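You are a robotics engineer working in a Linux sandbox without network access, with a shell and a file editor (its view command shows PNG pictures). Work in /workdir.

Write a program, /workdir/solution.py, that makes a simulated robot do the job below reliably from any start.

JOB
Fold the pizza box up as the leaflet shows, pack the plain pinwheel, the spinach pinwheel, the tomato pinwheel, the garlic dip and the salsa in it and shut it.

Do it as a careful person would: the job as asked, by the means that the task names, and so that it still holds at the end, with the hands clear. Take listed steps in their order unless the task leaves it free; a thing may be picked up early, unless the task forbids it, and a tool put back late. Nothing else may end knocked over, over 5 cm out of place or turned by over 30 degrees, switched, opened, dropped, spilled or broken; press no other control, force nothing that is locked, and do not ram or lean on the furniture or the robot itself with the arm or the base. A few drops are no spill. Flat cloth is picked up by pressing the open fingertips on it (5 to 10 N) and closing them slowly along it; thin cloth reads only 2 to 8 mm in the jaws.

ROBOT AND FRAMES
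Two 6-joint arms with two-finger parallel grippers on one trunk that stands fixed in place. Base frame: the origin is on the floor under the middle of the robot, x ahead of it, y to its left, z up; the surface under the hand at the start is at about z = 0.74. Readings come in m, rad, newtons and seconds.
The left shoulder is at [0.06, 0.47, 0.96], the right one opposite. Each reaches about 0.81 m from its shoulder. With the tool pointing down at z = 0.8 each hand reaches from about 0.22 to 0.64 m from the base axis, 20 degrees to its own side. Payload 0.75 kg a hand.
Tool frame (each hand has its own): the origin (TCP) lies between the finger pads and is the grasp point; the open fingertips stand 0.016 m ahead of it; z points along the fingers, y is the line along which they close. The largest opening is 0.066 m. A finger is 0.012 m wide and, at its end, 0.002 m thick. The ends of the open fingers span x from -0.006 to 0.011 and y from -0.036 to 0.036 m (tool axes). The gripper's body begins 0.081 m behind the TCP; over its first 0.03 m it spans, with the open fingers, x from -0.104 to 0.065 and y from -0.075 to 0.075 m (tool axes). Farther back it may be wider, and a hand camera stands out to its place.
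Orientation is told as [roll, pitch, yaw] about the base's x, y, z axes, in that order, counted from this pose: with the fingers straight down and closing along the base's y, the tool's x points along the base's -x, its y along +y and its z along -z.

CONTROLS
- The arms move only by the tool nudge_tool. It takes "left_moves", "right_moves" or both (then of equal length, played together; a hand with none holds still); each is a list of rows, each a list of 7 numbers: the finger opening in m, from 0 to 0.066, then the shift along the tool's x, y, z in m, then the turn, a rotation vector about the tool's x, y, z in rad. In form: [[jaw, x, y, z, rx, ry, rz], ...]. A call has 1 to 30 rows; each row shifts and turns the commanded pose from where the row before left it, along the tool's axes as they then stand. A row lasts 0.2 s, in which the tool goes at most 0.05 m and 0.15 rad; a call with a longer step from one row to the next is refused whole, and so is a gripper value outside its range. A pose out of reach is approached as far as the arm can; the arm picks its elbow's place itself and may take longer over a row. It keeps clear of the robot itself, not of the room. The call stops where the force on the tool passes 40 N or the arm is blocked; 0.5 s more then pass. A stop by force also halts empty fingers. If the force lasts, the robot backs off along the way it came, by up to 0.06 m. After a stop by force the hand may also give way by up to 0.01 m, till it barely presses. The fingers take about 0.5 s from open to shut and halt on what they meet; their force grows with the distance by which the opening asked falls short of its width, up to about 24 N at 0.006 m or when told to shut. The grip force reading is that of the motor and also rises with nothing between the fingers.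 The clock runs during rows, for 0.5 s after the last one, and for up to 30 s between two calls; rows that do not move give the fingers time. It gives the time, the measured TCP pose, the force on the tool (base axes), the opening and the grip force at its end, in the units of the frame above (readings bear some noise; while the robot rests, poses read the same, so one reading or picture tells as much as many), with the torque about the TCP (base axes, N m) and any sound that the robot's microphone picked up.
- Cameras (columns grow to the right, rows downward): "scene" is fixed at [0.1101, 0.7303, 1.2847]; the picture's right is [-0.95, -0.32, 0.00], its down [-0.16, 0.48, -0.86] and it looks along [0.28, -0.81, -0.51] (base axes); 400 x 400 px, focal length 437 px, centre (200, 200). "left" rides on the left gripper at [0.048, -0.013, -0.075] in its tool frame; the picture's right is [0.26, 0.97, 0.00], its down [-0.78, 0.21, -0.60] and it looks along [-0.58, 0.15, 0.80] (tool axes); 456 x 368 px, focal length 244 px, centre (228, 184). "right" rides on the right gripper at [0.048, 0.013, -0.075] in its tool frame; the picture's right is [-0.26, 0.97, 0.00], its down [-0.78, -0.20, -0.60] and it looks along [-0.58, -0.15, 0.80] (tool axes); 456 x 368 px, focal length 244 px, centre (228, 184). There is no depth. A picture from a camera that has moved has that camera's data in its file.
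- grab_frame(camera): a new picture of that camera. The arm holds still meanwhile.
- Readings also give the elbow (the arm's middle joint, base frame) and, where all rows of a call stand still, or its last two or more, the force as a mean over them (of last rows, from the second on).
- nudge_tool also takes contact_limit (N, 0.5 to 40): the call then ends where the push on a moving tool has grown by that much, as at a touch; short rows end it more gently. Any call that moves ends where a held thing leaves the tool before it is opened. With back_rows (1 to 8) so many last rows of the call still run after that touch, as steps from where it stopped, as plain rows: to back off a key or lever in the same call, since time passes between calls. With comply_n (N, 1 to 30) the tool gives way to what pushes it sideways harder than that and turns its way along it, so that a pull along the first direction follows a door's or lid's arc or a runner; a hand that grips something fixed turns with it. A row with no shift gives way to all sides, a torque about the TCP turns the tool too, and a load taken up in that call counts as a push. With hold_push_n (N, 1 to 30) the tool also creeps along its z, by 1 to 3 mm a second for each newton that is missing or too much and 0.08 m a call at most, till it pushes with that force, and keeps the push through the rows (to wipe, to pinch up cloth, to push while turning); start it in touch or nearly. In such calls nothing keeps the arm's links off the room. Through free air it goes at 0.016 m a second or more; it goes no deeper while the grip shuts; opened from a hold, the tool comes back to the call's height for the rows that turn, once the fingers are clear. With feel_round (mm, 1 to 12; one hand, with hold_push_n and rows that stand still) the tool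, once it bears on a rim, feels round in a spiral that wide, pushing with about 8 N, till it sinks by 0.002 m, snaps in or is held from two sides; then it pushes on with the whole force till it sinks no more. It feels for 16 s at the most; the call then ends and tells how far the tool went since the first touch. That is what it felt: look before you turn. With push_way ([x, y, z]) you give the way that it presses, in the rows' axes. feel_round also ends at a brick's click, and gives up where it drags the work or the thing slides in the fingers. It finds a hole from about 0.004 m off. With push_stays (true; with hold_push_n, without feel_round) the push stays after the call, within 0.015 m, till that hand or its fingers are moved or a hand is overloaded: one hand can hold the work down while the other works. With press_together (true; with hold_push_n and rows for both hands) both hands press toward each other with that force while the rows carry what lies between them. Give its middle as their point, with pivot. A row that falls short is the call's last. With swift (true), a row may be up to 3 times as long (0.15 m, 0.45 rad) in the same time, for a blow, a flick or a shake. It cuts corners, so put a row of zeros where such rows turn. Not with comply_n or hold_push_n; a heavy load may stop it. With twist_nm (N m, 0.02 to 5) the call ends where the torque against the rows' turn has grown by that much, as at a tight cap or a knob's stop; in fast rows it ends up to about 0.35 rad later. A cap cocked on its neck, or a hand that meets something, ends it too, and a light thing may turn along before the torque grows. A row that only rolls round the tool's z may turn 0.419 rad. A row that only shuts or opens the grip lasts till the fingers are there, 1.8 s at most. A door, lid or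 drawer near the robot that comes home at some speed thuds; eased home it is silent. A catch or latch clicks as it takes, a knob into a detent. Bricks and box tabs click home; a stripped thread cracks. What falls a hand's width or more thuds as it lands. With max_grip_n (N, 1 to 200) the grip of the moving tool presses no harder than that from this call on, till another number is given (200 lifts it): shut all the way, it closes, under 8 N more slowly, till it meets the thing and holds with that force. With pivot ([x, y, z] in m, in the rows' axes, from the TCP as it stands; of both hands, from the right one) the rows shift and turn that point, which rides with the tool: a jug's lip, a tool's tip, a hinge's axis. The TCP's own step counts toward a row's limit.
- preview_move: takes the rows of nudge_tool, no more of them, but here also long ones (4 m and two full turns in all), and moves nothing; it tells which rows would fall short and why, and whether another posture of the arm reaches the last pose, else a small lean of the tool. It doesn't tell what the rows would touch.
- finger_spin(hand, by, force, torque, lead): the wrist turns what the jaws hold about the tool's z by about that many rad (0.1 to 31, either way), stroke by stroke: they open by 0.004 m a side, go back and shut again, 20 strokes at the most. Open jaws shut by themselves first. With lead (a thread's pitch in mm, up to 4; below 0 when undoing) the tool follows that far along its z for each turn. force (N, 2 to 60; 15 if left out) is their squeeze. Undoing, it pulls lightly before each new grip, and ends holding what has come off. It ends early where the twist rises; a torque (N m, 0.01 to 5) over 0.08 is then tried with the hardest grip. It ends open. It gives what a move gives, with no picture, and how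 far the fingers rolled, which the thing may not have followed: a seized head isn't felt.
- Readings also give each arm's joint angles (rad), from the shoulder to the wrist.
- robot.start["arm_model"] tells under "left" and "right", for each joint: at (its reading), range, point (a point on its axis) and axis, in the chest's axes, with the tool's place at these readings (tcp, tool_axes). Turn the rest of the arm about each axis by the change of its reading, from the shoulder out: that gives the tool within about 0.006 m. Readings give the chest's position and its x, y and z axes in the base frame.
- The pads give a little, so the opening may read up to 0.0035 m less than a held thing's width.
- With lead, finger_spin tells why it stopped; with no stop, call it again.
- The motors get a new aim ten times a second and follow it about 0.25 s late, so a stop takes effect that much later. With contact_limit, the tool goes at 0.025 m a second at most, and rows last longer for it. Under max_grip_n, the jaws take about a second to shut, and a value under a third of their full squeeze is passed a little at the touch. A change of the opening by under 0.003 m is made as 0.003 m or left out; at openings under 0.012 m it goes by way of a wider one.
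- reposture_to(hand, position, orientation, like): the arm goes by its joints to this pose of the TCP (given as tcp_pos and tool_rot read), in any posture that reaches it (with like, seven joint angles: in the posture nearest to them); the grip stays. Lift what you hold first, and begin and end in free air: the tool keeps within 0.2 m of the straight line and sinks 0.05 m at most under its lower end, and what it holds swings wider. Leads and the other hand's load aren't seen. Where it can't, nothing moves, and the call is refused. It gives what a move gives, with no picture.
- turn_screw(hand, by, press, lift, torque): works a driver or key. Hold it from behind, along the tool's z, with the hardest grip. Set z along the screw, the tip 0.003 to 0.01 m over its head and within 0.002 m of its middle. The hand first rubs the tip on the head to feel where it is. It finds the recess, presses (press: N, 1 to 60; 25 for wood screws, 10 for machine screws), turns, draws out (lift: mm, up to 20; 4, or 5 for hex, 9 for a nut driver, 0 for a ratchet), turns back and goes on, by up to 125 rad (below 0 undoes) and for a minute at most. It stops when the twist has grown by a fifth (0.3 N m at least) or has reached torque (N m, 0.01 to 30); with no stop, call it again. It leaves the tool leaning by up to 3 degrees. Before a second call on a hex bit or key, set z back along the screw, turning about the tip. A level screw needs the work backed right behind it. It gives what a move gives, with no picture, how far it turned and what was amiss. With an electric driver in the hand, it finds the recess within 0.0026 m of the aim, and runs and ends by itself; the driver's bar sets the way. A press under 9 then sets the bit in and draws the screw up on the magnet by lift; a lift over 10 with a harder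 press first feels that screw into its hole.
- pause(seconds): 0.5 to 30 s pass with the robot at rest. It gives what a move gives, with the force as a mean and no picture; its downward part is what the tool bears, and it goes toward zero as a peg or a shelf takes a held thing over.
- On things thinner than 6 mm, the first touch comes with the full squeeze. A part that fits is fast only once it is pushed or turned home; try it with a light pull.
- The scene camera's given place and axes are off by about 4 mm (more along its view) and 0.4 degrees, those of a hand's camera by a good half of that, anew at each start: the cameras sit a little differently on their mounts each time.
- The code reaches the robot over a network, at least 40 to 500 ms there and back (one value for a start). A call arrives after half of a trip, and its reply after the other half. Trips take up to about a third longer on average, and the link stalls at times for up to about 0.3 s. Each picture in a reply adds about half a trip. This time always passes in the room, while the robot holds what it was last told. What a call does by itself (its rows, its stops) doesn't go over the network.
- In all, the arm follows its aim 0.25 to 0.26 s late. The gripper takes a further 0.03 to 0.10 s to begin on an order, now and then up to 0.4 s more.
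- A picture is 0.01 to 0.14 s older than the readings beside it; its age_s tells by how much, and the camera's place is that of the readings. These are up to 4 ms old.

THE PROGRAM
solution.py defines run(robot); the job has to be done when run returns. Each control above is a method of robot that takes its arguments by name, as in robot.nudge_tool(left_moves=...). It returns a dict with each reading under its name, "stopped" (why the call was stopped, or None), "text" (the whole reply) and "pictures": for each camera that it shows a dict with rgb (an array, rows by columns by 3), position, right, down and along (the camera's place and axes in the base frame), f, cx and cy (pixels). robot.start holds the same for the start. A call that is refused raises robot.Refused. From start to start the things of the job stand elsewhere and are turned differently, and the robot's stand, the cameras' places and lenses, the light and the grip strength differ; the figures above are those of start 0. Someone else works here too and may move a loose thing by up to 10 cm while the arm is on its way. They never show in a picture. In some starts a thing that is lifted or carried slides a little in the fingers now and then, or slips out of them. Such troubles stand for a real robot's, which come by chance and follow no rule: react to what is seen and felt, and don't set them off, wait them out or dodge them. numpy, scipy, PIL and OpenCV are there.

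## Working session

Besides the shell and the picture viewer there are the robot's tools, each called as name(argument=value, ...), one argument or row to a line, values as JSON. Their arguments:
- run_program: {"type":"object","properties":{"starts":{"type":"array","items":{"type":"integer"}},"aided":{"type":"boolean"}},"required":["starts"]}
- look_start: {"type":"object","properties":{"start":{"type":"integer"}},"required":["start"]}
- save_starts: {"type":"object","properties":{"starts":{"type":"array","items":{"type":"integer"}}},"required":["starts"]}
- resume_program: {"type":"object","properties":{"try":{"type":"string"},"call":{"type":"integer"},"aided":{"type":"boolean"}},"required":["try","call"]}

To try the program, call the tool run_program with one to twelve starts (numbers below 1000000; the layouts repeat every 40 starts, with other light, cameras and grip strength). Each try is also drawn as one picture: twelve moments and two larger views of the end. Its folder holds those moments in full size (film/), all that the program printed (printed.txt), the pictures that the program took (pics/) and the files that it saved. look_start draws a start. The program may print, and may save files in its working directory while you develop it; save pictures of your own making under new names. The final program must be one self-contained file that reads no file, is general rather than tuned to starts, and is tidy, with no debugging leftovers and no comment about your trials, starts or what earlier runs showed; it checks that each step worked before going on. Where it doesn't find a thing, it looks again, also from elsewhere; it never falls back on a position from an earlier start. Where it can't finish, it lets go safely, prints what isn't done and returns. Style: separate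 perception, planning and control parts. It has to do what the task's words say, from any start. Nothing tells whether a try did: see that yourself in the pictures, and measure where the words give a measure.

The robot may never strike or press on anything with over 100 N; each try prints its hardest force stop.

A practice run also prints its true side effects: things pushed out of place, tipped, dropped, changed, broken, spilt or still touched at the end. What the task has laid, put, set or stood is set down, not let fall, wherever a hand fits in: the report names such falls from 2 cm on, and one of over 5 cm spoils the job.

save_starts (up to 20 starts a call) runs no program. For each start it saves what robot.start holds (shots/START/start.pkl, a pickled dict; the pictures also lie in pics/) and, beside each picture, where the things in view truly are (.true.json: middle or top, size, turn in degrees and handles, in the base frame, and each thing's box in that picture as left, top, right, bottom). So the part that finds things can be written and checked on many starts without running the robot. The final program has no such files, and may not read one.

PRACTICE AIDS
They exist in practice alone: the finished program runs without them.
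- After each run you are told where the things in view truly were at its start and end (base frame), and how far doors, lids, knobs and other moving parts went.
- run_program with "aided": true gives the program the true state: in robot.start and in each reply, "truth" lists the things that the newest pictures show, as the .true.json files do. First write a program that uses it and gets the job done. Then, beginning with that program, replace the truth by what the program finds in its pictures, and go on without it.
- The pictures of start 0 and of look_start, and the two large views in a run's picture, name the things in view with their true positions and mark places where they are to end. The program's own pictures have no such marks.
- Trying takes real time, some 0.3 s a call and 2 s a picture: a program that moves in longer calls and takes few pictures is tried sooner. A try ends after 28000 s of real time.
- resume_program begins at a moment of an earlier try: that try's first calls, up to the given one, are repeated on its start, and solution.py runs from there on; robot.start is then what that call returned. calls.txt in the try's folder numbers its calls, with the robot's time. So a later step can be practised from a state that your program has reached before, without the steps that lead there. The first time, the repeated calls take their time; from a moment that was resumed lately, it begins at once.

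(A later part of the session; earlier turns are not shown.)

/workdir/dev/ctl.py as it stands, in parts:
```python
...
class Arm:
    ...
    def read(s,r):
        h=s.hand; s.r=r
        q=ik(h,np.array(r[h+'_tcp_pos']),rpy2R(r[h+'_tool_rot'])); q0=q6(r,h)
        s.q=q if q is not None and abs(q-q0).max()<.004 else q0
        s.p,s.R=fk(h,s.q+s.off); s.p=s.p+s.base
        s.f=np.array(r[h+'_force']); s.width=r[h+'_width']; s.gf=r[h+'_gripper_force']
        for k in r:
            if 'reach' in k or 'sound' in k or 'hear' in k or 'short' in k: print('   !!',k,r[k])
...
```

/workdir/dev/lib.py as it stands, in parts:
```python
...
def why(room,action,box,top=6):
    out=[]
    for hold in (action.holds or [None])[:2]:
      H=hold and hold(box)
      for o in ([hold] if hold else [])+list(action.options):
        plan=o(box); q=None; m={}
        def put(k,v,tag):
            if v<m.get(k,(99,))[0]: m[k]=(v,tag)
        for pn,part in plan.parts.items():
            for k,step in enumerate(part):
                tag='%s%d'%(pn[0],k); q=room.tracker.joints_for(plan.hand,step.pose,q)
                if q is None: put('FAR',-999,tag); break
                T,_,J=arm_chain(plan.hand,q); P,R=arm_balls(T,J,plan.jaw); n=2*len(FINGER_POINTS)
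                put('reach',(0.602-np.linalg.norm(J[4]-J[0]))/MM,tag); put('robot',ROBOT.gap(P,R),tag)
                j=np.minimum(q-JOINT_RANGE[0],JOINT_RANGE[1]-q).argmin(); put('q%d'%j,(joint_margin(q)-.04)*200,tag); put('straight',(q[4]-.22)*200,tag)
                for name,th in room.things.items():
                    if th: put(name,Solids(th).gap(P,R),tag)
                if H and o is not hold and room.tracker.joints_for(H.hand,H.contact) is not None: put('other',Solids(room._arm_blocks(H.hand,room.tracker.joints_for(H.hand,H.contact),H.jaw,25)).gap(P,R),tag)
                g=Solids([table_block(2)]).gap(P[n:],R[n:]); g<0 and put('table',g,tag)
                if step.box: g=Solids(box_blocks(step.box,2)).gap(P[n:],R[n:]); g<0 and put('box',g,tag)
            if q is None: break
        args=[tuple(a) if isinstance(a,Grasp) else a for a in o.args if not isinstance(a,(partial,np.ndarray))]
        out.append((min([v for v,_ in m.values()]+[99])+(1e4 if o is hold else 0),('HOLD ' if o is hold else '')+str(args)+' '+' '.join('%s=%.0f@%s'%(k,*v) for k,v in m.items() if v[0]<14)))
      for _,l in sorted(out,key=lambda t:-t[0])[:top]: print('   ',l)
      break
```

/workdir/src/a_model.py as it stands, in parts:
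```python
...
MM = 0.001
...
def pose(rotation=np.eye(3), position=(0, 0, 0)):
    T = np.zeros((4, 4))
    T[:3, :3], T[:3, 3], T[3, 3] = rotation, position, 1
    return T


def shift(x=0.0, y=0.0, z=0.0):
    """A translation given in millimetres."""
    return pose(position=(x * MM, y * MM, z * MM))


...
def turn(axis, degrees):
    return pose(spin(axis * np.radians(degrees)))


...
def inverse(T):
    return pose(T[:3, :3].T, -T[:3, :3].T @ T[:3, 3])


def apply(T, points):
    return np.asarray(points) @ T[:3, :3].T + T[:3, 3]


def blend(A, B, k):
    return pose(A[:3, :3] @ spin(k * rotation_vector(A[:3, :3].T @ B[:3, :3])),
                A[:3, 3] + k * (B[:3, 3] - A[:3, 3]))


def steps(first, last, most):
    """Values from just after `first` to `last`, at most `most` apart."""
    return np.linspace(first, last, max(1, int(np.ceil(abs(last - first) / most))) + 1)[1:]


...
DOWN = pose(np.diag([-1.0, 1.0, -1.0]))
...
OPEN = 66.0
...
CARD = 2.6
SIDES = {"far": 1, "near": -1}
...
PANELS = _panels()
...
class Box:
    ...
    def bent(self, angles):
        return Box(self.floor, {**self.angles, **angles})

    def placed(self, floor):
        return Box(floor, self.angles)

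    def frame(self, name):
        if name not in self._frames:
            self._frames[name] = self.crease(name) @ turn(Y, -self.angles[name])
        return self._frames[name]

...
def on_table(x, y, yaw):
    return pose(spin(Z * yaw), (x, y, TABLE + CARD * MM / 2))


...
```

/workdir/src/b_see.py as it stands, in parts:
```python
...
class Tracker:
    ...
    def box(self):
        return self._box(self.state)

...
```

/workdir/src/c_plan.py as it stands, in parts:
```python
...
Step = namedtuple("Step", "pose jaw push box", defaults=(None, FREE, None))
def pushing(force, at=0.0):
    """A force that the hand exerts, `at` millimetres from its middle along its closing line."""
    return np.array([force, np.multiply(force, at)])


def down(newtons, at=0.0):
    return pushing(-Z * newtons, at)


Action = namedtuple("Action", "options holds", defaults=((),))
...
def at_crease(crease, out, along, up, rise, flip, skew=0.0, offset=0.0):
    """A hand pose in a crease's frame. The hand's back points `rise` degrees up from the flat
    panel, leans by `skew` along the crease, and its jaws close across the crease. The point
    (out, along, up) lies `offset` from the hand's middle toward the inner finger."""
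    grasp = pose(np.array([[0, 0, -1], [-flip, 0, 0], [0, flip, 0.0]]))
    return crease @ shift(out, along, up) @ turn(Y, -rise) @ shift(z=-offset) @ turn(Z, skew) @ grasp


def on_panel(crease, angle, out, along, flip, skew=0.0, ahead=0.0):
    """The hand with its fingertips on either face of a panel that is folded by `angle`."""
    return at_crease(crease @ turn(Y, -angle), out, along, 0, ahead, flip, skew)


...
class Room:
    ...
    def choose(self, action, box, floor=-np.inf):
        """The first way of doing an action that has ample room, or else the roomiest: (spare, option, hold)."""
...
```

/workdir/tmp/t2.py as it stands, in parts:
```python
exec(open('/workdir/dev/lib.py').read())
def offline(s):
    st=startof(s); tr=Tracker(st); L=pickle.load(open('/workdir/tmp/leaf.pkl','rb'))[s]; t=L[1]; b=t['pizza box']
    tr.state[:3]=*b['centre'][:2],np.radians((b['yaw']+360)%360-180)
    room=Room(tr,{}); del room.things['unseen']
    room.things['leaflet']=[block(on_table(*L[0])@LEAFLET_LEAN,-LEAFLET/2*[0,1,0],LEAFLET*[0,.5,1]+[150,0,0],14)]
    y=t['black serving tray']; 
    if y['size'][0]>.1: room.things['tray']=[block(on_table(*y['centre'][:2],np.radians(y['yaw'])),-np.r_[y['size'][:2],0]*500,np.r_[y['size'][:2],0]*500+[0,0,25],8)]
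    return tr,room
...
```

resume_program(
  try="045_start4",
  call=201,
  aided=true,
)

```text
start 4: the program ran to its end; ended at 678 s after 65 calls; force stops 0; side effects: none; picture: runs/046_start4/film.png
truly, at the start (base frame, m): pizza box middle [0.362, -0.012, 0.741], turned -179.0 degrees; plain pinwheel middle [0.312, 0.239, 0.754], turned 93.0 degrees; pizza box inside top [0.362, -0.014, 0.743], turned -179.0 degrees; spinach pinwheel middle [0.397, 0.243, 0.754], turned 163.0 degrees; tomato pinwheel middle [0.482, 0.247, 0.754], turned -127.0 degrees; garlic dip middle [0.348, 0.323, 0.754], turned -87.0 degrees; salsa middle [0.438, 0.327, 0.754], turned -87.0 degrees; pizza box front wall middle [0.36, 0.114, 0.741], turned to -0.0 degrees (shut 90.0, open 0.0); pizza box right side middle [0.241, -0.015, 0.741], turned to 0.0 degrees (shut 90.0, open 0.0); pizza box wall top middle [0.36, 0.142, 0.741], turned to -0.0 degrees (shut 90.0, open 0.0); pizza box left side middle [0.484, -0.01, 0.741], turned to 0.0 degrees (shut 90.0, open 0.0); pizza box back wall middle [0.365, -0.139, 0.741], turned to -0.0 degrees (shut 90.0, open 0.0); pizza box inner wall middle [0.359, 0.169, 0.741], turned to 0.0 degrees (shut 90.0, open 0.0); pizza box left front ear middle [0.481, 0.117, 0.741], turned to -0.0 degrees (shut 90.0, open 0.0); pizza box left back ear middle [0.485, -0.136, 0.741], turned to 0.0 degrees (shut 90.0, open 0.0); small orange t-shirt middle [0.422, 0.568, 0.772], its own corners (two of the hem, then the upper outer ends) [[0.501, 0.573, 0.741], [0.429, 0.565, 0.741], [0.373, 0.667, 0.741], [0.477, 0.491, 0.741]], the middle of its top edge [0.338, 0.591, 0.745], 20% lying open
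truly, at the end (base frame, m): pizza box middle [0.384, -0.167, 0.742], turned -179.0 degrees; plain pinwheel middle [0.312, 0.239, 0.754], turned 93.0 degrees; pizza box inside top [0.384, -0.169, 0.743], turned -179.0 degrees; spinach pinwheel middle [0.397, 0.243, 0.754], turned 163.0 degrees; tomato pinwheel middle [0.482, 0.247, 0.754], turned -127.0 degrees; garlic dip middle [0.348, 0.323, 0.754], turned -87.0 degrees; salsa middle [0.438, 0.327, 0.754], turned -87.0 degrees; pizza box inner wall middle [0.382, -0.05, 0.803], turned to 60.3 degrees (shut 90.0, open 0.0); pizza box wall top middle [0.382, -0.033, 0.783], turned to 25.2 degrees (shut 90.0, open 0.0); pizza box right front ear middle [0.312, -0.066, 0.769], turned to 82.5 degrees (shut 90.0, open 0.0); pizza box front wall middle [0.382, -0.05, 0.761], turned to 50.6 degrees (shut 90.0, open 0.0); pizza box left front ear middle [0.453, -0.065, 0.769], turned to 84.8 degrees (shut 90.0, open 0.0); pizza box right side middle [0.285, -0.169, 0.766], turned to 83.6 degrees (shut 90.0, open 0.0); pizza box left side middle [0.483, -0.166, 0.766], turned to 84.4 degrees (shut 90.0, open 0.0); pizza box right back ear middle [0.286, -0.294, 0.766], turned to -2.4 degrees (shut 90.0, open 0.0); pizza box back wall middle [0.386, -0.293, 0.741], turned to -0.0 degrees (shut 90.0, open 0.0)
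truly, parts that move: pizza box front wall turns from 90 (shut) to 0 (open) degrees: -0 at the start, -0.1 to 92.8 on the way, 50.6 at the end; pizza box right side turns from 90 (shut) to 0 (open) degrees: 0 at the start, -0.7 to 140.9 on the way, 83.6 at the end; pizza box wall top turns from 90 (shut) to 0 (open) degrees: -0 at the start, -0 to 50.4 on the way, 25.2 at the end; pizza box left side turns from 90 (shut) to 0 (open) degrees: 0 at the start, -0.1 to 142.3 on the way, 84.4 at the end; pizza box back wall turns from 90 (shut) to 0 (open) degrees: -0 at the start, -2.9 to 0.3 on the way, -0 at the end; pizza box inner wall turns from 90 (shut) to 0 (open) degrees: 0 at the start, 0 to 112.3 on the way, 60.3 at the end; pizza box left front ear turns from 90 (shut) to 0 (open) degrees: -0 at the start, -13.2 to 147 on the way, 84.8 at the end; pizza box left back ear turns from 90 (shut) to 0 (open) degrees: 0 at the start, -15.3 to 45.8 on the way, -2.6 at the end
NBE=-2 NWi=1
226    . r w27.9 g0 (-122 -95 72.8) (-95 -96 76.4) [383 -166 0.7d] FW=31 FS=84 FFE=84 FBE=-3 FWi=1 NS=82 NFE=82 NBE=-2 NWi=1
228   #5 r fits m420 s0.0 z0 err -4 3 0.6d NFE=82+4~1
checkpoint c 229 t=593
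229 == roll_over[40, -1, 15] hold_down[30, -35, 34, -90, 66.0] spare 13 t=593
233   #6 r fits m279 s1.2 z2 err -3 3 0.8d NFE=82+4~1
234    . r w65.9 g0 (61 -29 8.7) (-5 -33 7.0) [383 -166 0.8d] FW=31 FS=84 FFE=84 FBE=-3 FWi=1 NS=82 NFE=82 NBE=-2 NWi=1
237   #7 l fits m202 s0.0 z1 err -4 4 0.4d NFE=82+4~1
238    . l w4.1 g0 (-49 186 36.1) (-49 189 33.4) [383 -166 0.9d] FW=32 WT=1 FS=83 FFE=84 FBE=-3 FWi=1 NS=82 NFE=82 NBE=-2 NWi=1
239    . l w4.1 g0 (-52 137 81.8) (-52 140 79.2) [383 -166 0.8d] FW=65 WT=5 IW=4 FS=83 FFE=85 FBE=-3 FWi=1 NS=81 NFE=84 NBE=-2 NWi=1
240    . l w39.3 g0 (-49 85 83.6) (-49 116 60.4) [383 -166 0.8d] FW=93 WT=17 IW=12 FS=82 FFE=111 FBE=-3 FWi=1 NS=80 NFE=106 NBE=-2 NWi=1
241    . l w45.2 g1 (-49 72 73.2) (-49 110 49.4) [383 -166 0.9d] FW=93 WT=43 IW=12 FS=82 FFE=113 FBE=-3 FWi=1 NS=80 NFE=108 NBE=-2 NWi=1
243    . l w44.7 g0 (-49 68 61.4) (-49 108 42.9) [383 -167 0.9d] FW=92 WT=50 IW=30 FS=82 FFE=109 FBE=-3 FWi=1 NS=81 NFE=105 NBE=-2 NWi=1
244    . l w34.7 g7 (-49 67 55.9) (-49 101 47.5) [384 -167 0.9d] FW=92 WT=40 IW=54 FS=82 FFE=104 FBE=-3 FWi=1 NS=82 NFE=104 NBE=-2 NWi=1
245    . l w28.8 g26 (-49 72 51.0) (-49 101 48.3) [384 -167 0.9d] FW=91 WT=14 IW=95 FS=83 FFE=97 FBE=-3 FWi=1 NS=83 NFE=97 NBE=-2 NWi=1
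246    . l w15.1 g27 (-48 86 45.8) (-48 101 45.3) [384 -167 0.8d] FW=91 WT=34 IW=109 FS=85 FFE=91 FBE=-3 FWi=1 NS=85 NFE=91 NBE=-2 NWi=1
247 grip l w14.0 g23 (-48 87 45.8) (-48 101 45.3) [384 -167 0.8d] FW=91 WT=35 IW=112 FS=86 FFE=91 FBE=-3 FWi=1 NS=86 NFE=91 NBE=-2 NWi=1
249    . l w29.5 g0 (-70 85 94.7) (-70 114 94.7) [384 -167 0.8d] FW=52 WT=25 IW=60 FS=84 FFE=85 FBE=-3 FWi=1 NS=84 NFE=83 NBE=-2 NWi=1
254   #10 r diff m138 s3.8 z1 err -4 2 -0.2d FW=51+41~3 WT=25+65~4 IW=60+30~4 NFE=82+3~1
255   #11 r diff* m284 s3.5 z1 err -13 52 1.5d FW=51+41~3 WT=25+65~4 IW=60+30~4 NFE=82+3~1
257   #12 r diff* m549 s1.6 z2 err -5 3 0.5d FW=51+42~3 WT=25+65~4 IW=60+30~4 NFE=82+3~1
259   #13 r fits* m518 s0.1 z1 err -4 1 0.4d FW=51+39~1 WT=25+65~4 IW=60+30~4 NFE=82+3~1
261   #14 r diff m78 s7.1 z0 err -4 1 0.5d FW=51+40~1 WT=25+65~4 IW=60+30~4 NFE=82+3~1
262   #15 r fits* m327 s0.7 z1 err -4 34 0.3d FW=51+40~1 WT=25+65~4 IW=60+30~4
264   #16 r fits m561 s0.6 z9 err -5 33 0.2d FW=51+39~1 WT=25+65~4 IW=60+30~4
checkpoint d 266 t=678
```

```bash
cd /workdir; head -c 2500 runs/046_start4/printed.txt | sed 's/FS=8[0-9] FFE=8[0-9] FBE=-[0-9]//; s/NS=8[0-9] NFE=8[0-9] NBE=-[0-9]//; s/ .Wi=[12]//g'
```

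```text
[np.float64(-24.363796554683134), np.float64(12.960324752043634)]
201 == handling[(far side, 27, 0, 1, 0, 84), slide]  spare 14 t=516
203   #0 r fits m275 s0.0 z6 err -3 5 0.4d 
204    . r w13.9 g0 (104 7 27.2) (90 6 28.6) [345 -194 -1.8d]  
206    . r w1.8 g33 (95 7 28.9) [385 -167 0.0d]  
207    . r w27.9 g0 (116 7 81.9) (89 7 84.8) [385 -167 -0.0d]  
209   #1 r fits m245 s0.0 z1 err -2 2 1.5d NFE=82+3~1
209 == handling[(near side, 30, 65, 1, 35, None), tip] hold_down[left, 0, 135, 30, 100, 14] spare 14 t=533
214   #2 l fits m257 s0.3 z3 err -2 2 1.2d NFE=82+3~1
215    . l w14.0 g0 (-16 134 6.5) (-2 136 6.9) [385 -168 0.0d]  
217   #3 r fits m390 s0.0 z17 err -4 3 0.6d NFE=82+3~1
218    . r w13.9 g0 (-108 -64 30.1) (-94 -64 32.0) [385 -168 0.0d]  
220    . r w1.8 g33 (-104 -64 34.1) [386 -115 0.4d z89 r-60 p-0] FW=61 WT=1 BW=-3  
223    . r w1.8 g33 (-104 -64 30.1) [386 -153 0.1d z53 r-31 p0] FW=31 WT=1 BW=-3  
224    . l w14.0 g0 (-25 126 108.9) (-12 128 110.3) [386 -152 -0.1d z53 r-31 p0] FW=31 WT=1 BW=-3  
225    . r w1.8 g33 (-103 -65 30.3) [383 -167 0.9d] FW=31 WT=1  
226    . r w27.9 g0 (-122 -95 72.8) (-95 -96 76.4) [383 -166 0.7d] FW=31  
228   #5 r fits m420 s0.0 z0 err -4 3 0.6d NFE=82+4~1
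checkpoint c 229 t=593
229 == roll_over[40, -1, 15] hold_down[30, -35, 34, -90, 66.0] spare 13 t=593
233   #6 r fits m279 s1.2 z2 err -3 3 0.8d NFE=82+4~1
234    . r w65.9 g0 (61 -29 8.7) (-5 -33 7.0) [383 -166 0.8d] FW=31  
237   #7 l fits m202 s0.0 z1 err -4 4 0.4d NFE=82+4~1
238    . l w4.1 g0 (-49 186 36.1) (-49 189 33.4) [383 -166 0.9d] FW=32 WT=1  
239    . l w4.1 g0 (-52 137 81.8) (-52 140 79.2) [383 -166 0.8d] FW=65 WT=5 IW=4  
240    . l w39.3 g0 (-49 85 83.6) (-49 116 60.4) [383 -166 0.8d] FW=93 WT=17 IW=12 FS=82 FFE=111 FBE=-3 NS=80 NFE=106 NBE=-2
241    . l w45.2 g1 (-49 72 73.2) (-49 110 49.4) [38
```

```bash
cd /workdir
cat > src/c_plan2.py <<'EOF'


# ---- what a hand does to the box -----------------------------------------------------
# Each function here turns some choices and the box as it is into a Plan.

class Plan:
    """One hand's moves for one action, in named parts. `contact` is the hand's pose when it takes
    hold of `panel`, and `result` is the box as it should be afterwards."""

    def __init__(self, hand, panel, contact, result, **parts):
        self.hand, self.panel, self.contact, self.result, self.parts = hand, panel, contact, result, parts
        self.start = next(iter(parts.values()))[0]
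        self.jaw = max(step.jaw or 0 for part in parts.values() for step in part)

    def __getitem__(self, part):
        return self.parts[part]


def sprung_back(angle):
    """The angle that a crease keeps when it has been held at `angle` for some seconds."""
    return max(0.0, 0.64 * (angle - 11.5))


def edge_lift(name, flip, along, box):
    """One finger presses the card down just inside a crease while the other drags the panel's edge up."""
    crease, angle, length = box.crease(name), box.angles[name], PANELS[name].length
    inner = max(-12, length - 62.3)
    width, level = length * np.cos(np.radians(angle)) - inner, -1.8
    first = level if angle < 5 else 1

    def at(up, lean, opening, jaw=None, newtons=0):
        return Step(at_crease(crease, inner, along, up + CARD / 2, 90 + lean, flip, offset=opening / 2),
                    jaw, down(newtons, flip * 10))

    return Plan("right", name, at(0, level, OPEN).pose, box.bent({name: angle + 12}),
                near=[at(55, level, OPEN, OPEN), at(8 + length * np.sin(np.radians(angle)), level, OPEN)],
                press=[at(4, level, OPEN), at(0, level, OPEN), at(0, level, OPEN, None, 11), at(0, level, OPEN, None, 22)]
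                + ([at(0, first, width + 3, width + 3, 22)] if angle >= 5 else []),
                shut=[at(0, first, width, 0, 22)],
                work=[at(0, lean, width, None, 22 - lean / 3.5) for lean in (*steps(first, 12, 2), *steps(12, 42, 3.5))],
                leave=[at(1, 25, OPEN, OPEN), at(35, 17, OPEN)])


def squeeze_up(name, flip, along, box):
    """One finger presses the floor down while the other pushes a slanting wall upright; both then bend it further."""
    crease = box.crease(name)

    def at(up, jaw, newtons=0):
        return Step(at_crease(crease, -10, along, up + CARD / 2, 90, flip, offset=jaw / 2), jaw, down(newtons, flip * jaw / 3))

    def held(angle):
        return Step(shift(z=np.interp(angle, (90, 110), (4, 18))) @ on_panel(crease, angle, 4, along, flip))

    return Plan("right", name, at(0, OPEN).pose, box.bent({name: 57}),
                near=[at(70, OPEN), at(12, OPEN), at(0, OPEN), at(0, OPEN, 10), at(0, OPEN, 20)],
                shut=[at(0, jaw, 20) for jaw in steps(OPEN, 16, 5)] + [at(1, 16), held(90)._replace(jaw=0)],
                work=[held(angle) for angle in (*steps(90, 132, 4), *steps(132, 90, 7))],
                leave=[at(2, 50), at(70, OPEN)])


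Grasp = namedtuple("Grasp", "panel out along flip skew angle", defaults=(0.0, None))
SCOOP = 47
DOUBLE_WALL = 6.9


def handling(grasp, course, box):
    """The right hand pinches a panel, which thereby takes the grasp's angle if it has one, and
    leads the box through the shapes of a course: there, and back to where the card is slack."""
    name, extra = grasp.panel, DOUBLE_WALL * (grasp.panel == "front wall")
    grip = shift(z=extra / 2) @ on_panel(np.eye(4), 0, grasp.out, grasp.along, grasp.flip, grasp.skew)
    held = box if grasp.angle is None else box.bent({name: grasp.angle})
    there, back, result = course(held)
    contact = held.frame(name) @ grip
    if grasp.angle == SCOOP:
        length = PANELS[name].length
        near = [Step(at_crease(box.crease(name), out, grasp.along, up, 50, grasp.flip, grasp.skew, offset=-15), 30)
                for out, up in ((length + 38, 50), (length + 9, 8), (length - 15, 4))] + [Step(contact, 12)]
        result = result.bent({name: max(box.angles[name], sprung_back(SCOOP))})
    else:
        entry = pose(contact[:3, :3], (box.frame(name) @ grip)[:3, 3])
        near = [Step(entry @ shift(z=-70), 38 + extra, box=box), Step(entry), Step(contact, 15 + extra)]
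    there, back = ([Step(shape.frame(name) @ grip, box=shape) for shape in shapes] for shapes in (there, back))
    last = (there + back)[-1].pose
    return Plan("right", name, contact, result, near=near, work=there, back=back,
                leave=[Step(last, 28 + extra), Step(last @ shift(z=-55))])


def flattening(grasp, top, box):
    """A wall is bent inward as far as the hand can lean, and then pressed further down toward the floor."""
    name, lean = grasp.panel, 144
    plan = handling(grasp, partial(bend, {name: lean}), box)
    pressed = [Step(on_panel(box.crease(name), angle, grasp.out, grasp.along, grasp.flip, grasp.skew, lean - angle),
                    None, down(np.interp(angle, (lean, top), (2, 9)))) for angle in steps(lean, top, 4)]
    return Plan("right", name, plan.contact, box.bent({name: sprung_back(top)}), near=plan["near"], work=plan["work"],
                press=pressed, back=plan["back"], leave=plan["leave"])


def morph(box, angles, most=5):
    """The shapes on the way from a box's own angles to some others."""
    widest = max(abs(angle - box.angles[name]) for name, angle in angles.items())
    return [box.bent({name: box.angles[name] + k * (angle - box.angles[name]) for name, angle in angles.items()})
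            for k in steps(0, 1, most / max(widest, 1e-6))]


def slide(place, box):
    shapes = [box.placed(blend(box.floor, place, k)) for k in steps(0, 1, 0.1)]
    return shapes, [], shapes[-1]


def bend(tops, box):
    slack = {name: max(sprung_back(top - 4), min(box.angles[name], top + 11.5)) for name, top in tops.items()}
    return morph(box, tops), morph(box.bent(tops), slack, 8), box.bent(slack)


def tip(name, top, box):
    """The box is tipped up about one of the floor's creases, whose panel stays on the table."""
    crease, slack = box.crease(name), max(sprung_back(top), box.angles[name])

    def shape(tilt, angle):
        return box.bent({name: angle}).placed(crease @ turn(Y, tilt) @ inverse(crease) @ box.floor)

    return ([shape(tilt, max(tilt, box.angles[name])) for tilt in steps(0, top, 4)],
            [shape(tilt, max(tilt, slack)) for tilt in steps(top, 0, 5)], box.bent({name: slack}))


def hold_down(hand, spot, lean, heading, jaw, box, newtons=21):
    """Both fingertips press on a spot of the box; the hand's back leans to the side `heading` degrees from the box's u."""
    contact = box.floor @ shift(*spot) @ turn(Z, heading + 180) @ turn(Y, -lean) @ DOWN @ shift(x=-8.2 if lean else 0)
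    return Plan(hand, "floor", contact, box,
                near=[Step(shift(z=75) @ contact, jaw, box=box), Step(shift(z=12) @ contact), Step(contact, box=box),
                      Step(contact, None, down(newtons / 2)), Step(contact, None, down(newtons))],
                leave=[Step(contact), Step(shift(z=30) @ contact @ shift(z=-60))])


def drag(spot, lean, heading, place, box):
    """Both fingertips press on the card and take it along over the table."""
    hold = hold_down("right", spot, lean, heading, OPEN, box, 16)
    poses = [shape.floor @ inverse(box.floor) @ hold.contact for shape in slide(place, box)[0]]
    return Plan("right", "floor", hold.contact, box.placed(place), near=hold["near"],
                work=[Step(T, None, down(16)) for T in poses], leave=[Step(poses[-1]), Step(shift(z=60) @ poses[-1])])


ROLLED = {"front wall": 90, "wall top": 90, "inner wall": 90}


def roll_over(along, flip, skew, box):
    """One finger pushes the front wall up and the inner wall over and down, while the other one
    comes to lie outside the front wall, so that both can squeeze the tabs into their slots."""
    crease, start = box.crease("front wall"), box.angles["front wall"]
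    curl = (box.angles["wall top"] + box.angles["inner wall"]) / 2

    def at(wall, curled, out=31.0, away=0.0, newtons=0.0):
        inner = inverse(crease) @ box.bent({"front wall": wall, "wall top": curled, "inner wall": curled}).frame("inner wall")
        heading = wall + 2 * curled
        x, _, z = apply(inner, np.array([out, 0, -CARD / 2 - away - np.interp(heading, (90, 180), (7, 0))]) * MM) / MM
        rise = np.interp(heading, (60, 140, 180, 210, 240, 260), (48, 55, 63, 75, 85, 90))
        behind = np.interp(curled, (15, 45, 60), (14, 6, CARD / 2)) + 49 * np.cos(np.radians(wall))
        jaw = np.clip((behind - x) / np.sin(np.radians(rise)), 4, OPEN)
        lean = skew * np.interp(heading, (60, 200), (0.3, 1))
        return Step(at_crease(crease, x, along, z, rise, flip, lean, offset=jaw / 2), jaw,
                    pushing(crease[:3, :3] @ inner[:3, 2] * newtons * [0.4, 0.4, 1]))

    bow = max(18, curl)
    work = [at(wall, curl + (bow - curl) * (wall - start) / (90 - start), newtons=2) for wall in steps(start, 90, 6)]
    work += [at(90, curled, newtons=np.interp(curled, (20, 60), (2, 5))) for curled in steps(bow, 63, 3)]
    shut = [at(90, curled, newtons=5) for curled in steps(63, 90, 3)]
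    return Plan("left", "inner wall", at(start, curl).pose, box.bent(ROLLED),
                near=[at(start, curl, 80, 12), at(start, curl, 45, 12), at(start, curl, 31, 4)], work=work, shut=shut,
                leave=[Step(shut[-1].pose, 30), Step(shut[-1].pose @ shift(z=-75))])


def lid_push(top, across, skew, box):
    """Both fingertips push the lid from behind: first at its far end, then near its crease, so
    that the back wall is upright before the lid bends over it as far as `top` degrees."""
    wall, lid = box.angles["back wall"], box.angles["lid"]

    def at(wall, lid, away=0.0, newtons=0.0):
        shape, slope = box.bent({"back wall": wall, "lid": lid}), wall + lid
        out = np.interp(slope, (40, 62, 85, 125, 180), (150, 110, 48, 55, 80))
        rise = np.interp(slope, (35, 62, 90, 130, 180), (8, 22, 42, 58, 72))
        x, _, z = apply(inverse(box.crease("back wall")) @ shape.frame("lid"), np.array([out, 0, -CARD / 2 - away]) * MM) / MM
        hand = at_crease(box.crease("back wall"), x, across, z, rise, 1, skew * np.cos(np.radians(rise))) @ turn(Z, -90)
        push = shape.frame("lid")[:3, 2] * newtons + box.floor[:3, 1] * newtons * 0.3
        return Step(hand @ shift(x=1.3), 50, pushing(push), shape)

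    upright = max(lid, min(top, 22))
    work = [at(wall + k * (92 - wall), lid + k * (upright - lid), newtons=2 * k) for k in steps(0, 1, 0.07)]
    work += [at(92, angle, newtons=np.interp(angle, (30, 70), (2, 7))) for angle in steps(upright, top, 3)]
    if top < 80:
        result = box.bent({"back wall": sprung_back(90), "lid": max(lid, sprung_back(top))})
        back = [at(92 + k * (sprung_back(90) - 92), top + k * (result.angles["lid"] - top)) for k in steps(0, 1, 0.1)]
    else:
        result, back = box.bent({"back wall": 90, "lid": 90, "flap": 90, "far wing": 90, "near wing": 90}), [at(90, 90)]
    return Plan("right", "lid", at(wall, lid).pose, result,
                near=[Step(at(wall, lid, 12).pose @ shift(z=-50), 50, box=box), at(wall, lid, 12)], work=work, back=back,
                leave=[Step(back[-1].pose @ shift(z=-60))])
EOF
cat > src/c_plan3.py <<'EOF'


# ---- the ways in which each action may be done, the best first -------------------------

FLIPS = (1, -1)
ALONG_WALL = (0, -35, 35, -65, 65)


def lifting(name):
    return Action([partial(edge_lift, name, flip, along) for along in ((0,) if "ear" in name else ALONG_WALL) for flip in FLIPS])


def squeezing(name):
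    return Action([partial(squeeze_up, name, flip, along) for along in ALONG_WALL for flip in FLIPS])


def pinching(grasps, course, holds=()):
    return Action([partial(handling, grasp, course) for grasp in grasps], holds)


def slanting_ear_grasps(side):
    s = SIDES[side]
    return [Grasp(side + " back ear", 40, 4 * s, flip, skew * s, SCOOP) for skew in (12, 3, 22) for flip in FLIPS]


def wall_grasps(name, angle=None, out=27):
    return [Grasp(name, out, along, flip, skew, angle) for skew in (0, -18, 18) for along in (0, -55, 55) for flip in FLIPS]


def floor_holds():
    return [partial(hold_down, "left", (u, v, CARD / 2), lean, heading, OPEN)
            for v in (10, 32) for u, heading in ((0, 100), (-20, 115)) for lean in (32, 38)]


def tilting(side):
    """A slanting ear serves as a handle to give its side a first bend."""
    return pinching(slanting_ear_grasps(side), partial(bend, {side + " side": 50}))


def overbending(name, top):
    return Action([partial(flattening, grasp, top) for grasp in wall_grasps(name, 84, 33)])


def rolling(ear):
    up = SIDES[ear.split()[0]] * (1 if "back" in ear else -1)
    return pinching([Grasp(ear, 36, 4 * up, flip, skew * up) for skew in (90, 78, 102) for flip in FLIPS],
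                    partial(bend, {ear: 144}))


def tipping_forward():
    grasps = [Grasp(side + " side", 30, -along * SIDES[side], flip, -skew * SIDES[side])
              for side in ("near", "far") for skew in (35, 45) for along in (65, 35) for flip in FLIPS]
    holds = [partial(hold_down, "left", (0, 135, CARD / 2), lean, heading, 14) for lean in (30, 37) for heading in (100, 120)]
    return pinching(grasps, partial(tip, "front wall", 62), holds)


def rolling_over():
    return Action([partial(roll_over, along, flip, skew) for skew in (15, 27) for along in (15, 40) for flip in FLIPS],
                  [partial(hold_down, "right", (u, -35, CARD / 2), lean, -90, OPEN) for lean in (34, 26) for u in (0, 30)])


def tipping_back():
    return pinching(wall_grasps("front wall"), partial(tip, "back wall", 70))


def raising_wing(side):
    s = SIDES[side]
    return pinching([Grasp(side + " wing", 22, -54 * s, flip, -skew * s) for skew in (65, 78, 90) for flip in FLIPS],
                    partial(bend, {side + " wing": 118}), floor_holds())


def raising_flap():
    return pinching([Grasp("flap", 20, along, flip, skew) for skew in (0, -15, 15) for along in (0, -35, 35) for flip in FLIPS],
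                    partial(bend, {"flap": 146}), floor_holds())


def pushing_lid(top):
    funnels = [partial(hold_down, "left", (u, 99, 50.2), lean, 90, 44, newtons=14) for lean in (38, 46) for u in (0, -35)]
    return Action([partial(lid_push, top, across, skew) for skew in (0, -20, 20) for across in (0, -30, 30)],
                  funnels if top > 80 else floor_holds())


def carrying(box, place):
    grasps = wall_grasps("front wall") if box.angles["inner wall"] > 80 else []
    for side in SIDES:
        if box.angles[side + " side"] > 55:
            grasps += wall_grasps(side + " side", max(84, box.angles[side + " side"]))
        elif box.angles[side + " back ear"] > 12:
            grasps += slanting_ear_grasps(side)
    return pinching(grasps, partial(slide, place))


def dragging(box, place):
    return Action([partial(drag, (u, v, CARD / 2), lean, heading, place)
                   for v in (-90, -170, 0) for u in (0, 50, -50) for lean, heading in ((0, -90), (20, -120))])
EOF
python3 - <<'EOF'
s=open('/workdir/dev/lib.py').read()
open('/workdir/dev/lib.py','w').write(s.replace("tuple(a)[1:] if","tuple(a) if"))
EOF
cat > tmp/t4.py <<'EOF'
__name__='x'
exec(open('/workdir/tmp/t2.py').read())
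tr,room=offline(4); B=tr.box.bent({'far side':90,'near side':90,'far front ear':90,'near front ear':90,**ROLLED})
E={'far back ear':82,'near back ear':82}; L={**E,'back wall':30,'lid':5}; Wn={**L,'far wing':63,'near wing':63}; F={**Wn,'flap':83}; S={**F,'back wall':51,'lid':8}
needs=[('be',rolling('far back ear'),{}),('be',rolling('near back ear'),{}),('tip',tipping_back(),E),('fw',raising_wing('far'),L),('nw',raising_wing('near'),L),('flap',raising_flap(),Wn),('up',pushing_lid(20),F),('shut',pushing_lid(90),S),('ob',overbending('far side',155),{'far side':57,'front wall':0,'wall top':0,'inner wall':0})]
for x,y in ((.35,-.12),(.38,-.12),(.38,-.07),(.41,-.1)):
    print(x,y,[(n,round(room.choose(a,B.bent(g).placed(on_table(x,y,0)))[0])) for n,a,g in needs],flush=True)
for n,a,g in needs:
    b=B.bent(g).placed(on_table(.38,-.11,0))
    if room.choose(a,b)[0]<10: print(n); why(room,a,b,4)
EOF
python3 tmp/t4.py
```

```text
0.35 -0.12 [('be', 14), ('be', 14), ('tip', 14), ('fw', 14), ('nw', 3), ('flap', 14), ('up', 14), ('shut', 14), ('ob', 14)]
0.38 -0.12 [('be', 14), ('be', 14), ('tip', 14), ('fw', 14), ('nw', 14), ('flap', 14), ('up', 14), ('shut', 14), ('ob', 14)]
0.38 -0.07 [('be', 14), ('be', 14), ('tip', 14), ('fw', 14), ('nw', 14), ('flap', 14), ('up', 14), ('shut', 14), ('ob', 14)]
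0.41 -0.1 [('be', 14), ('be', 14), ('tip', 14), ('fw', 14), ('nw', 14), ('flap', 14), ('up', 14), ('shut', 14), ('ob', 8)]
```

```bash
cd /workdir && wc -l src/*.py dev/*.py && cat src/a_model.py
```

```text
   235 src/a_model.py
   501 src/b_see.py
   255 src/c_plan.py
   196 src/c_plan2.py
    95 src/c_plan3.py
   149 src/d_arm.py
   117 src/e_work.py
   161 src/f_job.py
    24 dev/bias.py
   101 dev/ctl.py
    20 dev/e1.py
    29 dev/e10.py
    32 dev/e11.py
    19 dev/e2.py
    23 dev/e3.py
    26 dev/e4.py
    27 dev/e5.py
    24 dev/e6.py
    33 dev/e7.py
    27 dev/e8.py
    27 dev/e9.py
    12 dev/f1.py
    27 dev/f2.py
    25 dev/f3.py
    10 dev/f4.py
    19 dev/f5.py
    12 dev/f6.py
    14 dev/f7.py
     7 dev/f8.py
    91 dev/flatfit.py
    19 dev/g1.py
     9 dev/h1.py
    11 dev/h2.py
     9 dev/h3.py
    19 dev/h4.py
   117 dev/harness.py
    45 dev/kin.py
    43 dev/lib.py
     9 dev/mk.py
    12 dev/mont.py
     6 dev/moves.py
    24 dev/outl.py
   127 dev/p.py
    14 dev/shots.py
    18 dev/show.py
    13 dev/two.py
  2833 total
"""Fold a pizza box from its flat blank, pack five things in it and shut it.

Parts of this file: models (arm, gripper, box), perception, control, planning, and the job.
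Poses are 4 x 4 matrices in metres; a hand's pose is that of the point midway between its
fingertips. Places on the box are given in millimetres and angles in degrees.
"""
import itertools
import re
from collections import namedtuple
from contextlib import contextmanager
from functools import partial

import cv2
import numpy as np
from scipy.sparse.csgraph import dijkstra
from scipy.spatial.transform import Rotation

# ======================================================================================
# MODELS
# ======================================================================================

MM = 0.001
TABLE = 0.74
X, Y, Z = np.eye(3)


def pose(rotation=np.eye(3), position=(0, 0, 0)):
    T = np.zeros((4, 4))
    T[:3, :3], T[:3, 3], T[3, 3] = rotation, position, 1
    return T


def shift(x=0.0, y=0.0, z=0.0):
    """A translation given in millimetres."""
    return pose(position=(x * MM, y * MM, z * MM))


def spin(vector):
    """The rotation matrix of a rotation vector."""
    return cv2.Rodrigues(np.asarray(vector, float))[0]


def turn(axis, degrees):
    return pose(spin(axis * np.radians(degrees)))


def rotation_vector(R):
    return Rotation.from_matrix(R[:3, :3]).as_rotvec()


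def inverse(T):
    return pose(T[:3, :3].T, -T[:3, :3].T @ T[:3, 3])


def apply(T, points):
    return np.asarray(points) @ T[:3, :3].T + T[:3, 3]


def blend(A, B, k):
    return pose(A[:3, :3] @ spin(k * rotation_vector(A[:3, :3].T @ B[:3, :3])),
                A[:3, 3] + k * (B[:3, 3] - A[:3, 3]))


def steps(first, last, most):
    """Values from just after `first` to `last`, at most `most` apart."""
    return np.linspace(first, last, max(1, int(np.ceil(abs(last - first) / most))) + 1)[1:]


# ---- the arms ------------------------------------------------------------------------

SIGN = {"left": -1, "right": 1}
OTHER = {"left": "right", "right": "left"}
SHOULDER = {"left": np.array([0.06, 0.47, 0.96]), "right": np.array([0.06, -0.47, 0.96])}
UPPER_ARM, FOREARM, HAND = np.array([0.05955, 0.0, 0.3]), 0.3, 0.2157
JOINT_RANGE = np.array([[-3.05, -1.815, 0.035, -3.05, -1.83, -3.05], [3.05, 1.222, 3.107, 3.05, 2.2, 3.05]])
WRIST_TO_TOOL = np.array([[0, 0, 1], [0, 1, 0], [-1, 0, 0.0]])
DOWN = pose(np.diag([-1.0, 1.0, -1.0]))
TIP_TO_TCP = shift(z=-16)
OPEN = 66.0


def read_pose(reply, hand):
    """A hand's pose as the robot reads it."""
    turned = Rotation.from_euler("xyz", reply[hand + "_tool_rot"]).as_matrix()
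    return pose(turned, reply[hand + "_tcp_pos"]) @ DOWN @ inverse(TIP_TO_TCP)


def arm_chain(hand, q):
    """The hand's pose, the joints' axes and a point on each axis."""
    s, shoulder = SIGN[hand], SHOULDER[hand]
    waist = spin(Z * s * q[0])
    elbow = shoulder + waist @ spin(Y * q[1]) @ UPPER_ARM
    fore = waist @ spin(Y * (q[1] + q[2] - np.pi / 2))
    wrist = elbow + fore[:, 0] * FOREARM
    rolled = fore @ spin(X * s * q[3])
    last = rolled @ spin(Y * q[4]) @ spin(X * s * q[5])
    axes = np.array([s * Z, waist[:, 1], waist[:, 1], s * fore[:, 0], rolled[:, 1], s * last[:, 0]])
    points = np.array([shoulder, shoulder, elbow, elbow, wrist, wrist])
    return pose(last @ WRIST_TO_TOOL, wrist + last[:, 0] * HAND), axes, points


def arm_joints(hand, T, like=None):
    """The joint angles for a hand pose, elbow up; None if it is too far.
    With `like`, the wrist takes the posture nearest to those angles."""
    s = SIGN[hand]
    w = T[:3, 3] - T[:3, 2] * HAND - SHOULDER[hand]
    upper, far = np.linalg.norm(UPPER_ARM), np.linalg.norm(w)
    if not 0.02 < far < upper + FOREARM - 1e-4:
        return None
    yaw, bend = np.arctan2(w[1], w[0]), np.arctan2(UPPER_ARM[0], UPPER_ARM[2])
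    lift = np.arccos((upper ** 2 + far ** 2 - FOREARM ** 2) / (2 * upper * far))
    q1 = np.pi / 2 - np.arcsin(w[2] / far) - lift - bend
    q2 = np.pi + bend - np.arccos((upper ** 2 + FOREARM ** 2 - far ** 2) / (2 * upper * FOREARM))
    M = (spin(Z * yaw) @ spin(Y * (q1 + q2 - np.pi / 2))).T @ T[:3, :3] @ WRIST_TO_TOOL.T
    q = np.array([s * yaw, q1, q2, s * np.arctan2(M[1, 0], -M[2, 0]),
                  np.arccos(np.clip(M[0, 0], -1, 1)), s * np.arctan2(M[0, 1], M[0, 2])])
    if like is None:
        return q
    both = [like + (p - like + np.pi) % (2 * np.pi) - np.pi for p in (q, other_wrist(q))]
    return min(both, key=lambda p: np.abs(p - like).sum())


def other_wrist(q):
    """The same hand pose with the forearm rolled half a turn."""
    return (q * [1, 1, 1, 1, -1, 1] + [0, 0, 0, np.pi, 0, np.pi] + np.pi) % (2 * np.pi) - np.pi


def joint_margin(q):
    return min((q - JOINT_RANGE[0]).min(), (JOINT_RANGE[1] - q).min())


def gravity_torques(hand, q):
    T, axes, points = arm_chain(hand, q)
    torque = np.zeros(6)
    for mass, centre, joints in ((0.8, (points[1] + points[2]) / 2, 2), (0.6, (points[2] + points[4]) / 2, 4),
                                 (0.8, points[4] + T[:3, 2] * 0.08, 6)):
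        lever = centre - points[:joints]
        torque[:joints] += 9.81 * mass * (axes[:joints, 1] * lever[:, 0] - axes[:joints, 0] * lever[:, 1])
    return torque


# ---- the box -------------------------------------------------------------------------
# The blank's own frame lies in the middle of the floor, halfway through the card:
# u points to the far side, v to the front wall.

CARD = 2.6
SIDES = {"far": 1, "near": -1}


class Panel:
    """A stiff piece of the blank. Its frame sits on its crease: x runs out over the panel,
    y along the crease, and z out of the face that ends up inside the box."""

    def __init__(self, parent, crease, heading, outline):
        self.parent = parent
        self.flat = shift(*crease) @ turn(Z, heading)
        self.outline = apply(inverse(self.flat), np.c_[outline, np.zeros(len(outline))] * MM)
        x, y = self.outline[:, 0], self.outline[:, 1]
        if (x * np.roll(y, -1) - y * np.roll(x, -1)).sum() < 0:
            self.outline = self.outline[::-1]
        self.length = x.max() / MM


def _panels():
    def both(half):
        return half + [(-u, v) for u, v in half[::-1]]

    panels = {
        "floor": Panel(None, (0, 0), 0, both([(96.5, -101.6), (96.5, 101.6)])),
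        "front wall": Panel("floor", (0, 101.6), 90, both([(98, 101.6), (98, 150.5)])),
        "wall top": Panel("front wall", (0, 150.5), 90, both([(96, 150.5), (96, 157.4)])),
        "inner wall": Panel("wall top", (0, 157.4), 90, both(
            [(94.5, 157.4), (92, 203), (71, 203), (68, 206), (37, 206), (34, 203)])),
        "back wall": Panel("floor", (0, -101.6), -90, both([(96.5, -101.6), (96.5, -150.8)])),
        "lid": Panel("back wall", (0, -150.8), -90, both([(92.2, -150.8), (92.2, -343.5)])),
        "flap": Panel("lid", (0, -343.5), -90, both([(86, -343.5), (75, -383.5)])),
    }
    for side, s in SIDES.items():
        def sided(points):
            return [(s * u, v) for u, v in points]

        panels[side + " side"] = Panel("floor", (s * 96.5, 0), 90 - 90 * s, sided(
            [(96.5, -98.2), (145.5, -98.2), (145.5, 98.2), (96.5, 98.2)]))
        panels[side + " front ear"] = Panel(side + " side", (s * 122, 98.2), 90, sided(
            [(100, 98.2), (143.5, 98.2), (143.5, 138), (134, 156.4), (100, 156.4)]))
        panels[side + " back ear"] = Panel(side + " side", (s * 122, -98.2), -90, sided(
            [(100, -98.2), (143.5, -98.2), (143.5, -138), (134, -156.4), (100, -156.4)]))
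        panels[side + " wing"] = Panel("lid", (s * 92.2, -250), 90 - 90 * s, sided(
            [(92.2, -157), (103.5, -161.5), (114, -171.5), (122.3, -185), (131.1, -201), (131.1, -322), (92.2, -337)]))
    return panels


PANELS = _panels()
CREASES = list(PANELS)[1:]
HINGES = {name: inverse(PANELS[PANELS[name].parent].flat) @ PANELS[name].flat for name in CREASES}


def lineage(name):
    """A panel and the panels that carry it."""
    return [name] + lineage(PANELS[name].parent) if name else []


class Box:
    """The place of the box's floor and the angles of its creases."""

    def __init__(self, floor, angles):
        self.floor, self.angles, self._frames = floor, dict(angles), {"floor": floor}

    def bent(self, angles):
        return Box(self.floor, {**self.angles, **angles})

    def placed(self, floor):
        return Box(floor, self.angles)

    def frame(self, name):
        if name not in self._frames:
            self._frames[name] = self.crease(name) @ turn(Y, -self.angles[name])
        return self._frames[name]

    def frames(self):
        return {name: self.frame(name) for name in PANELS}

    def crease(self, name):
        """The frame that a panel would have if it lay flat with the one that carries it."""
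        return self.frame(PANELS[name].parent) @ HINGES[name]


def on_table(x, y, yaw):
    return pose(spin(Z * yaw), (x, y, TABLE + CARD * MM / 2))


# ---- the other things ----------------------------------------------------------------

LEAFLET_LEAN, LEAFLET = turn(Y, 28.6), np.array([0, 415, 301])
TRAY = np.array([270, 170, 12])
```

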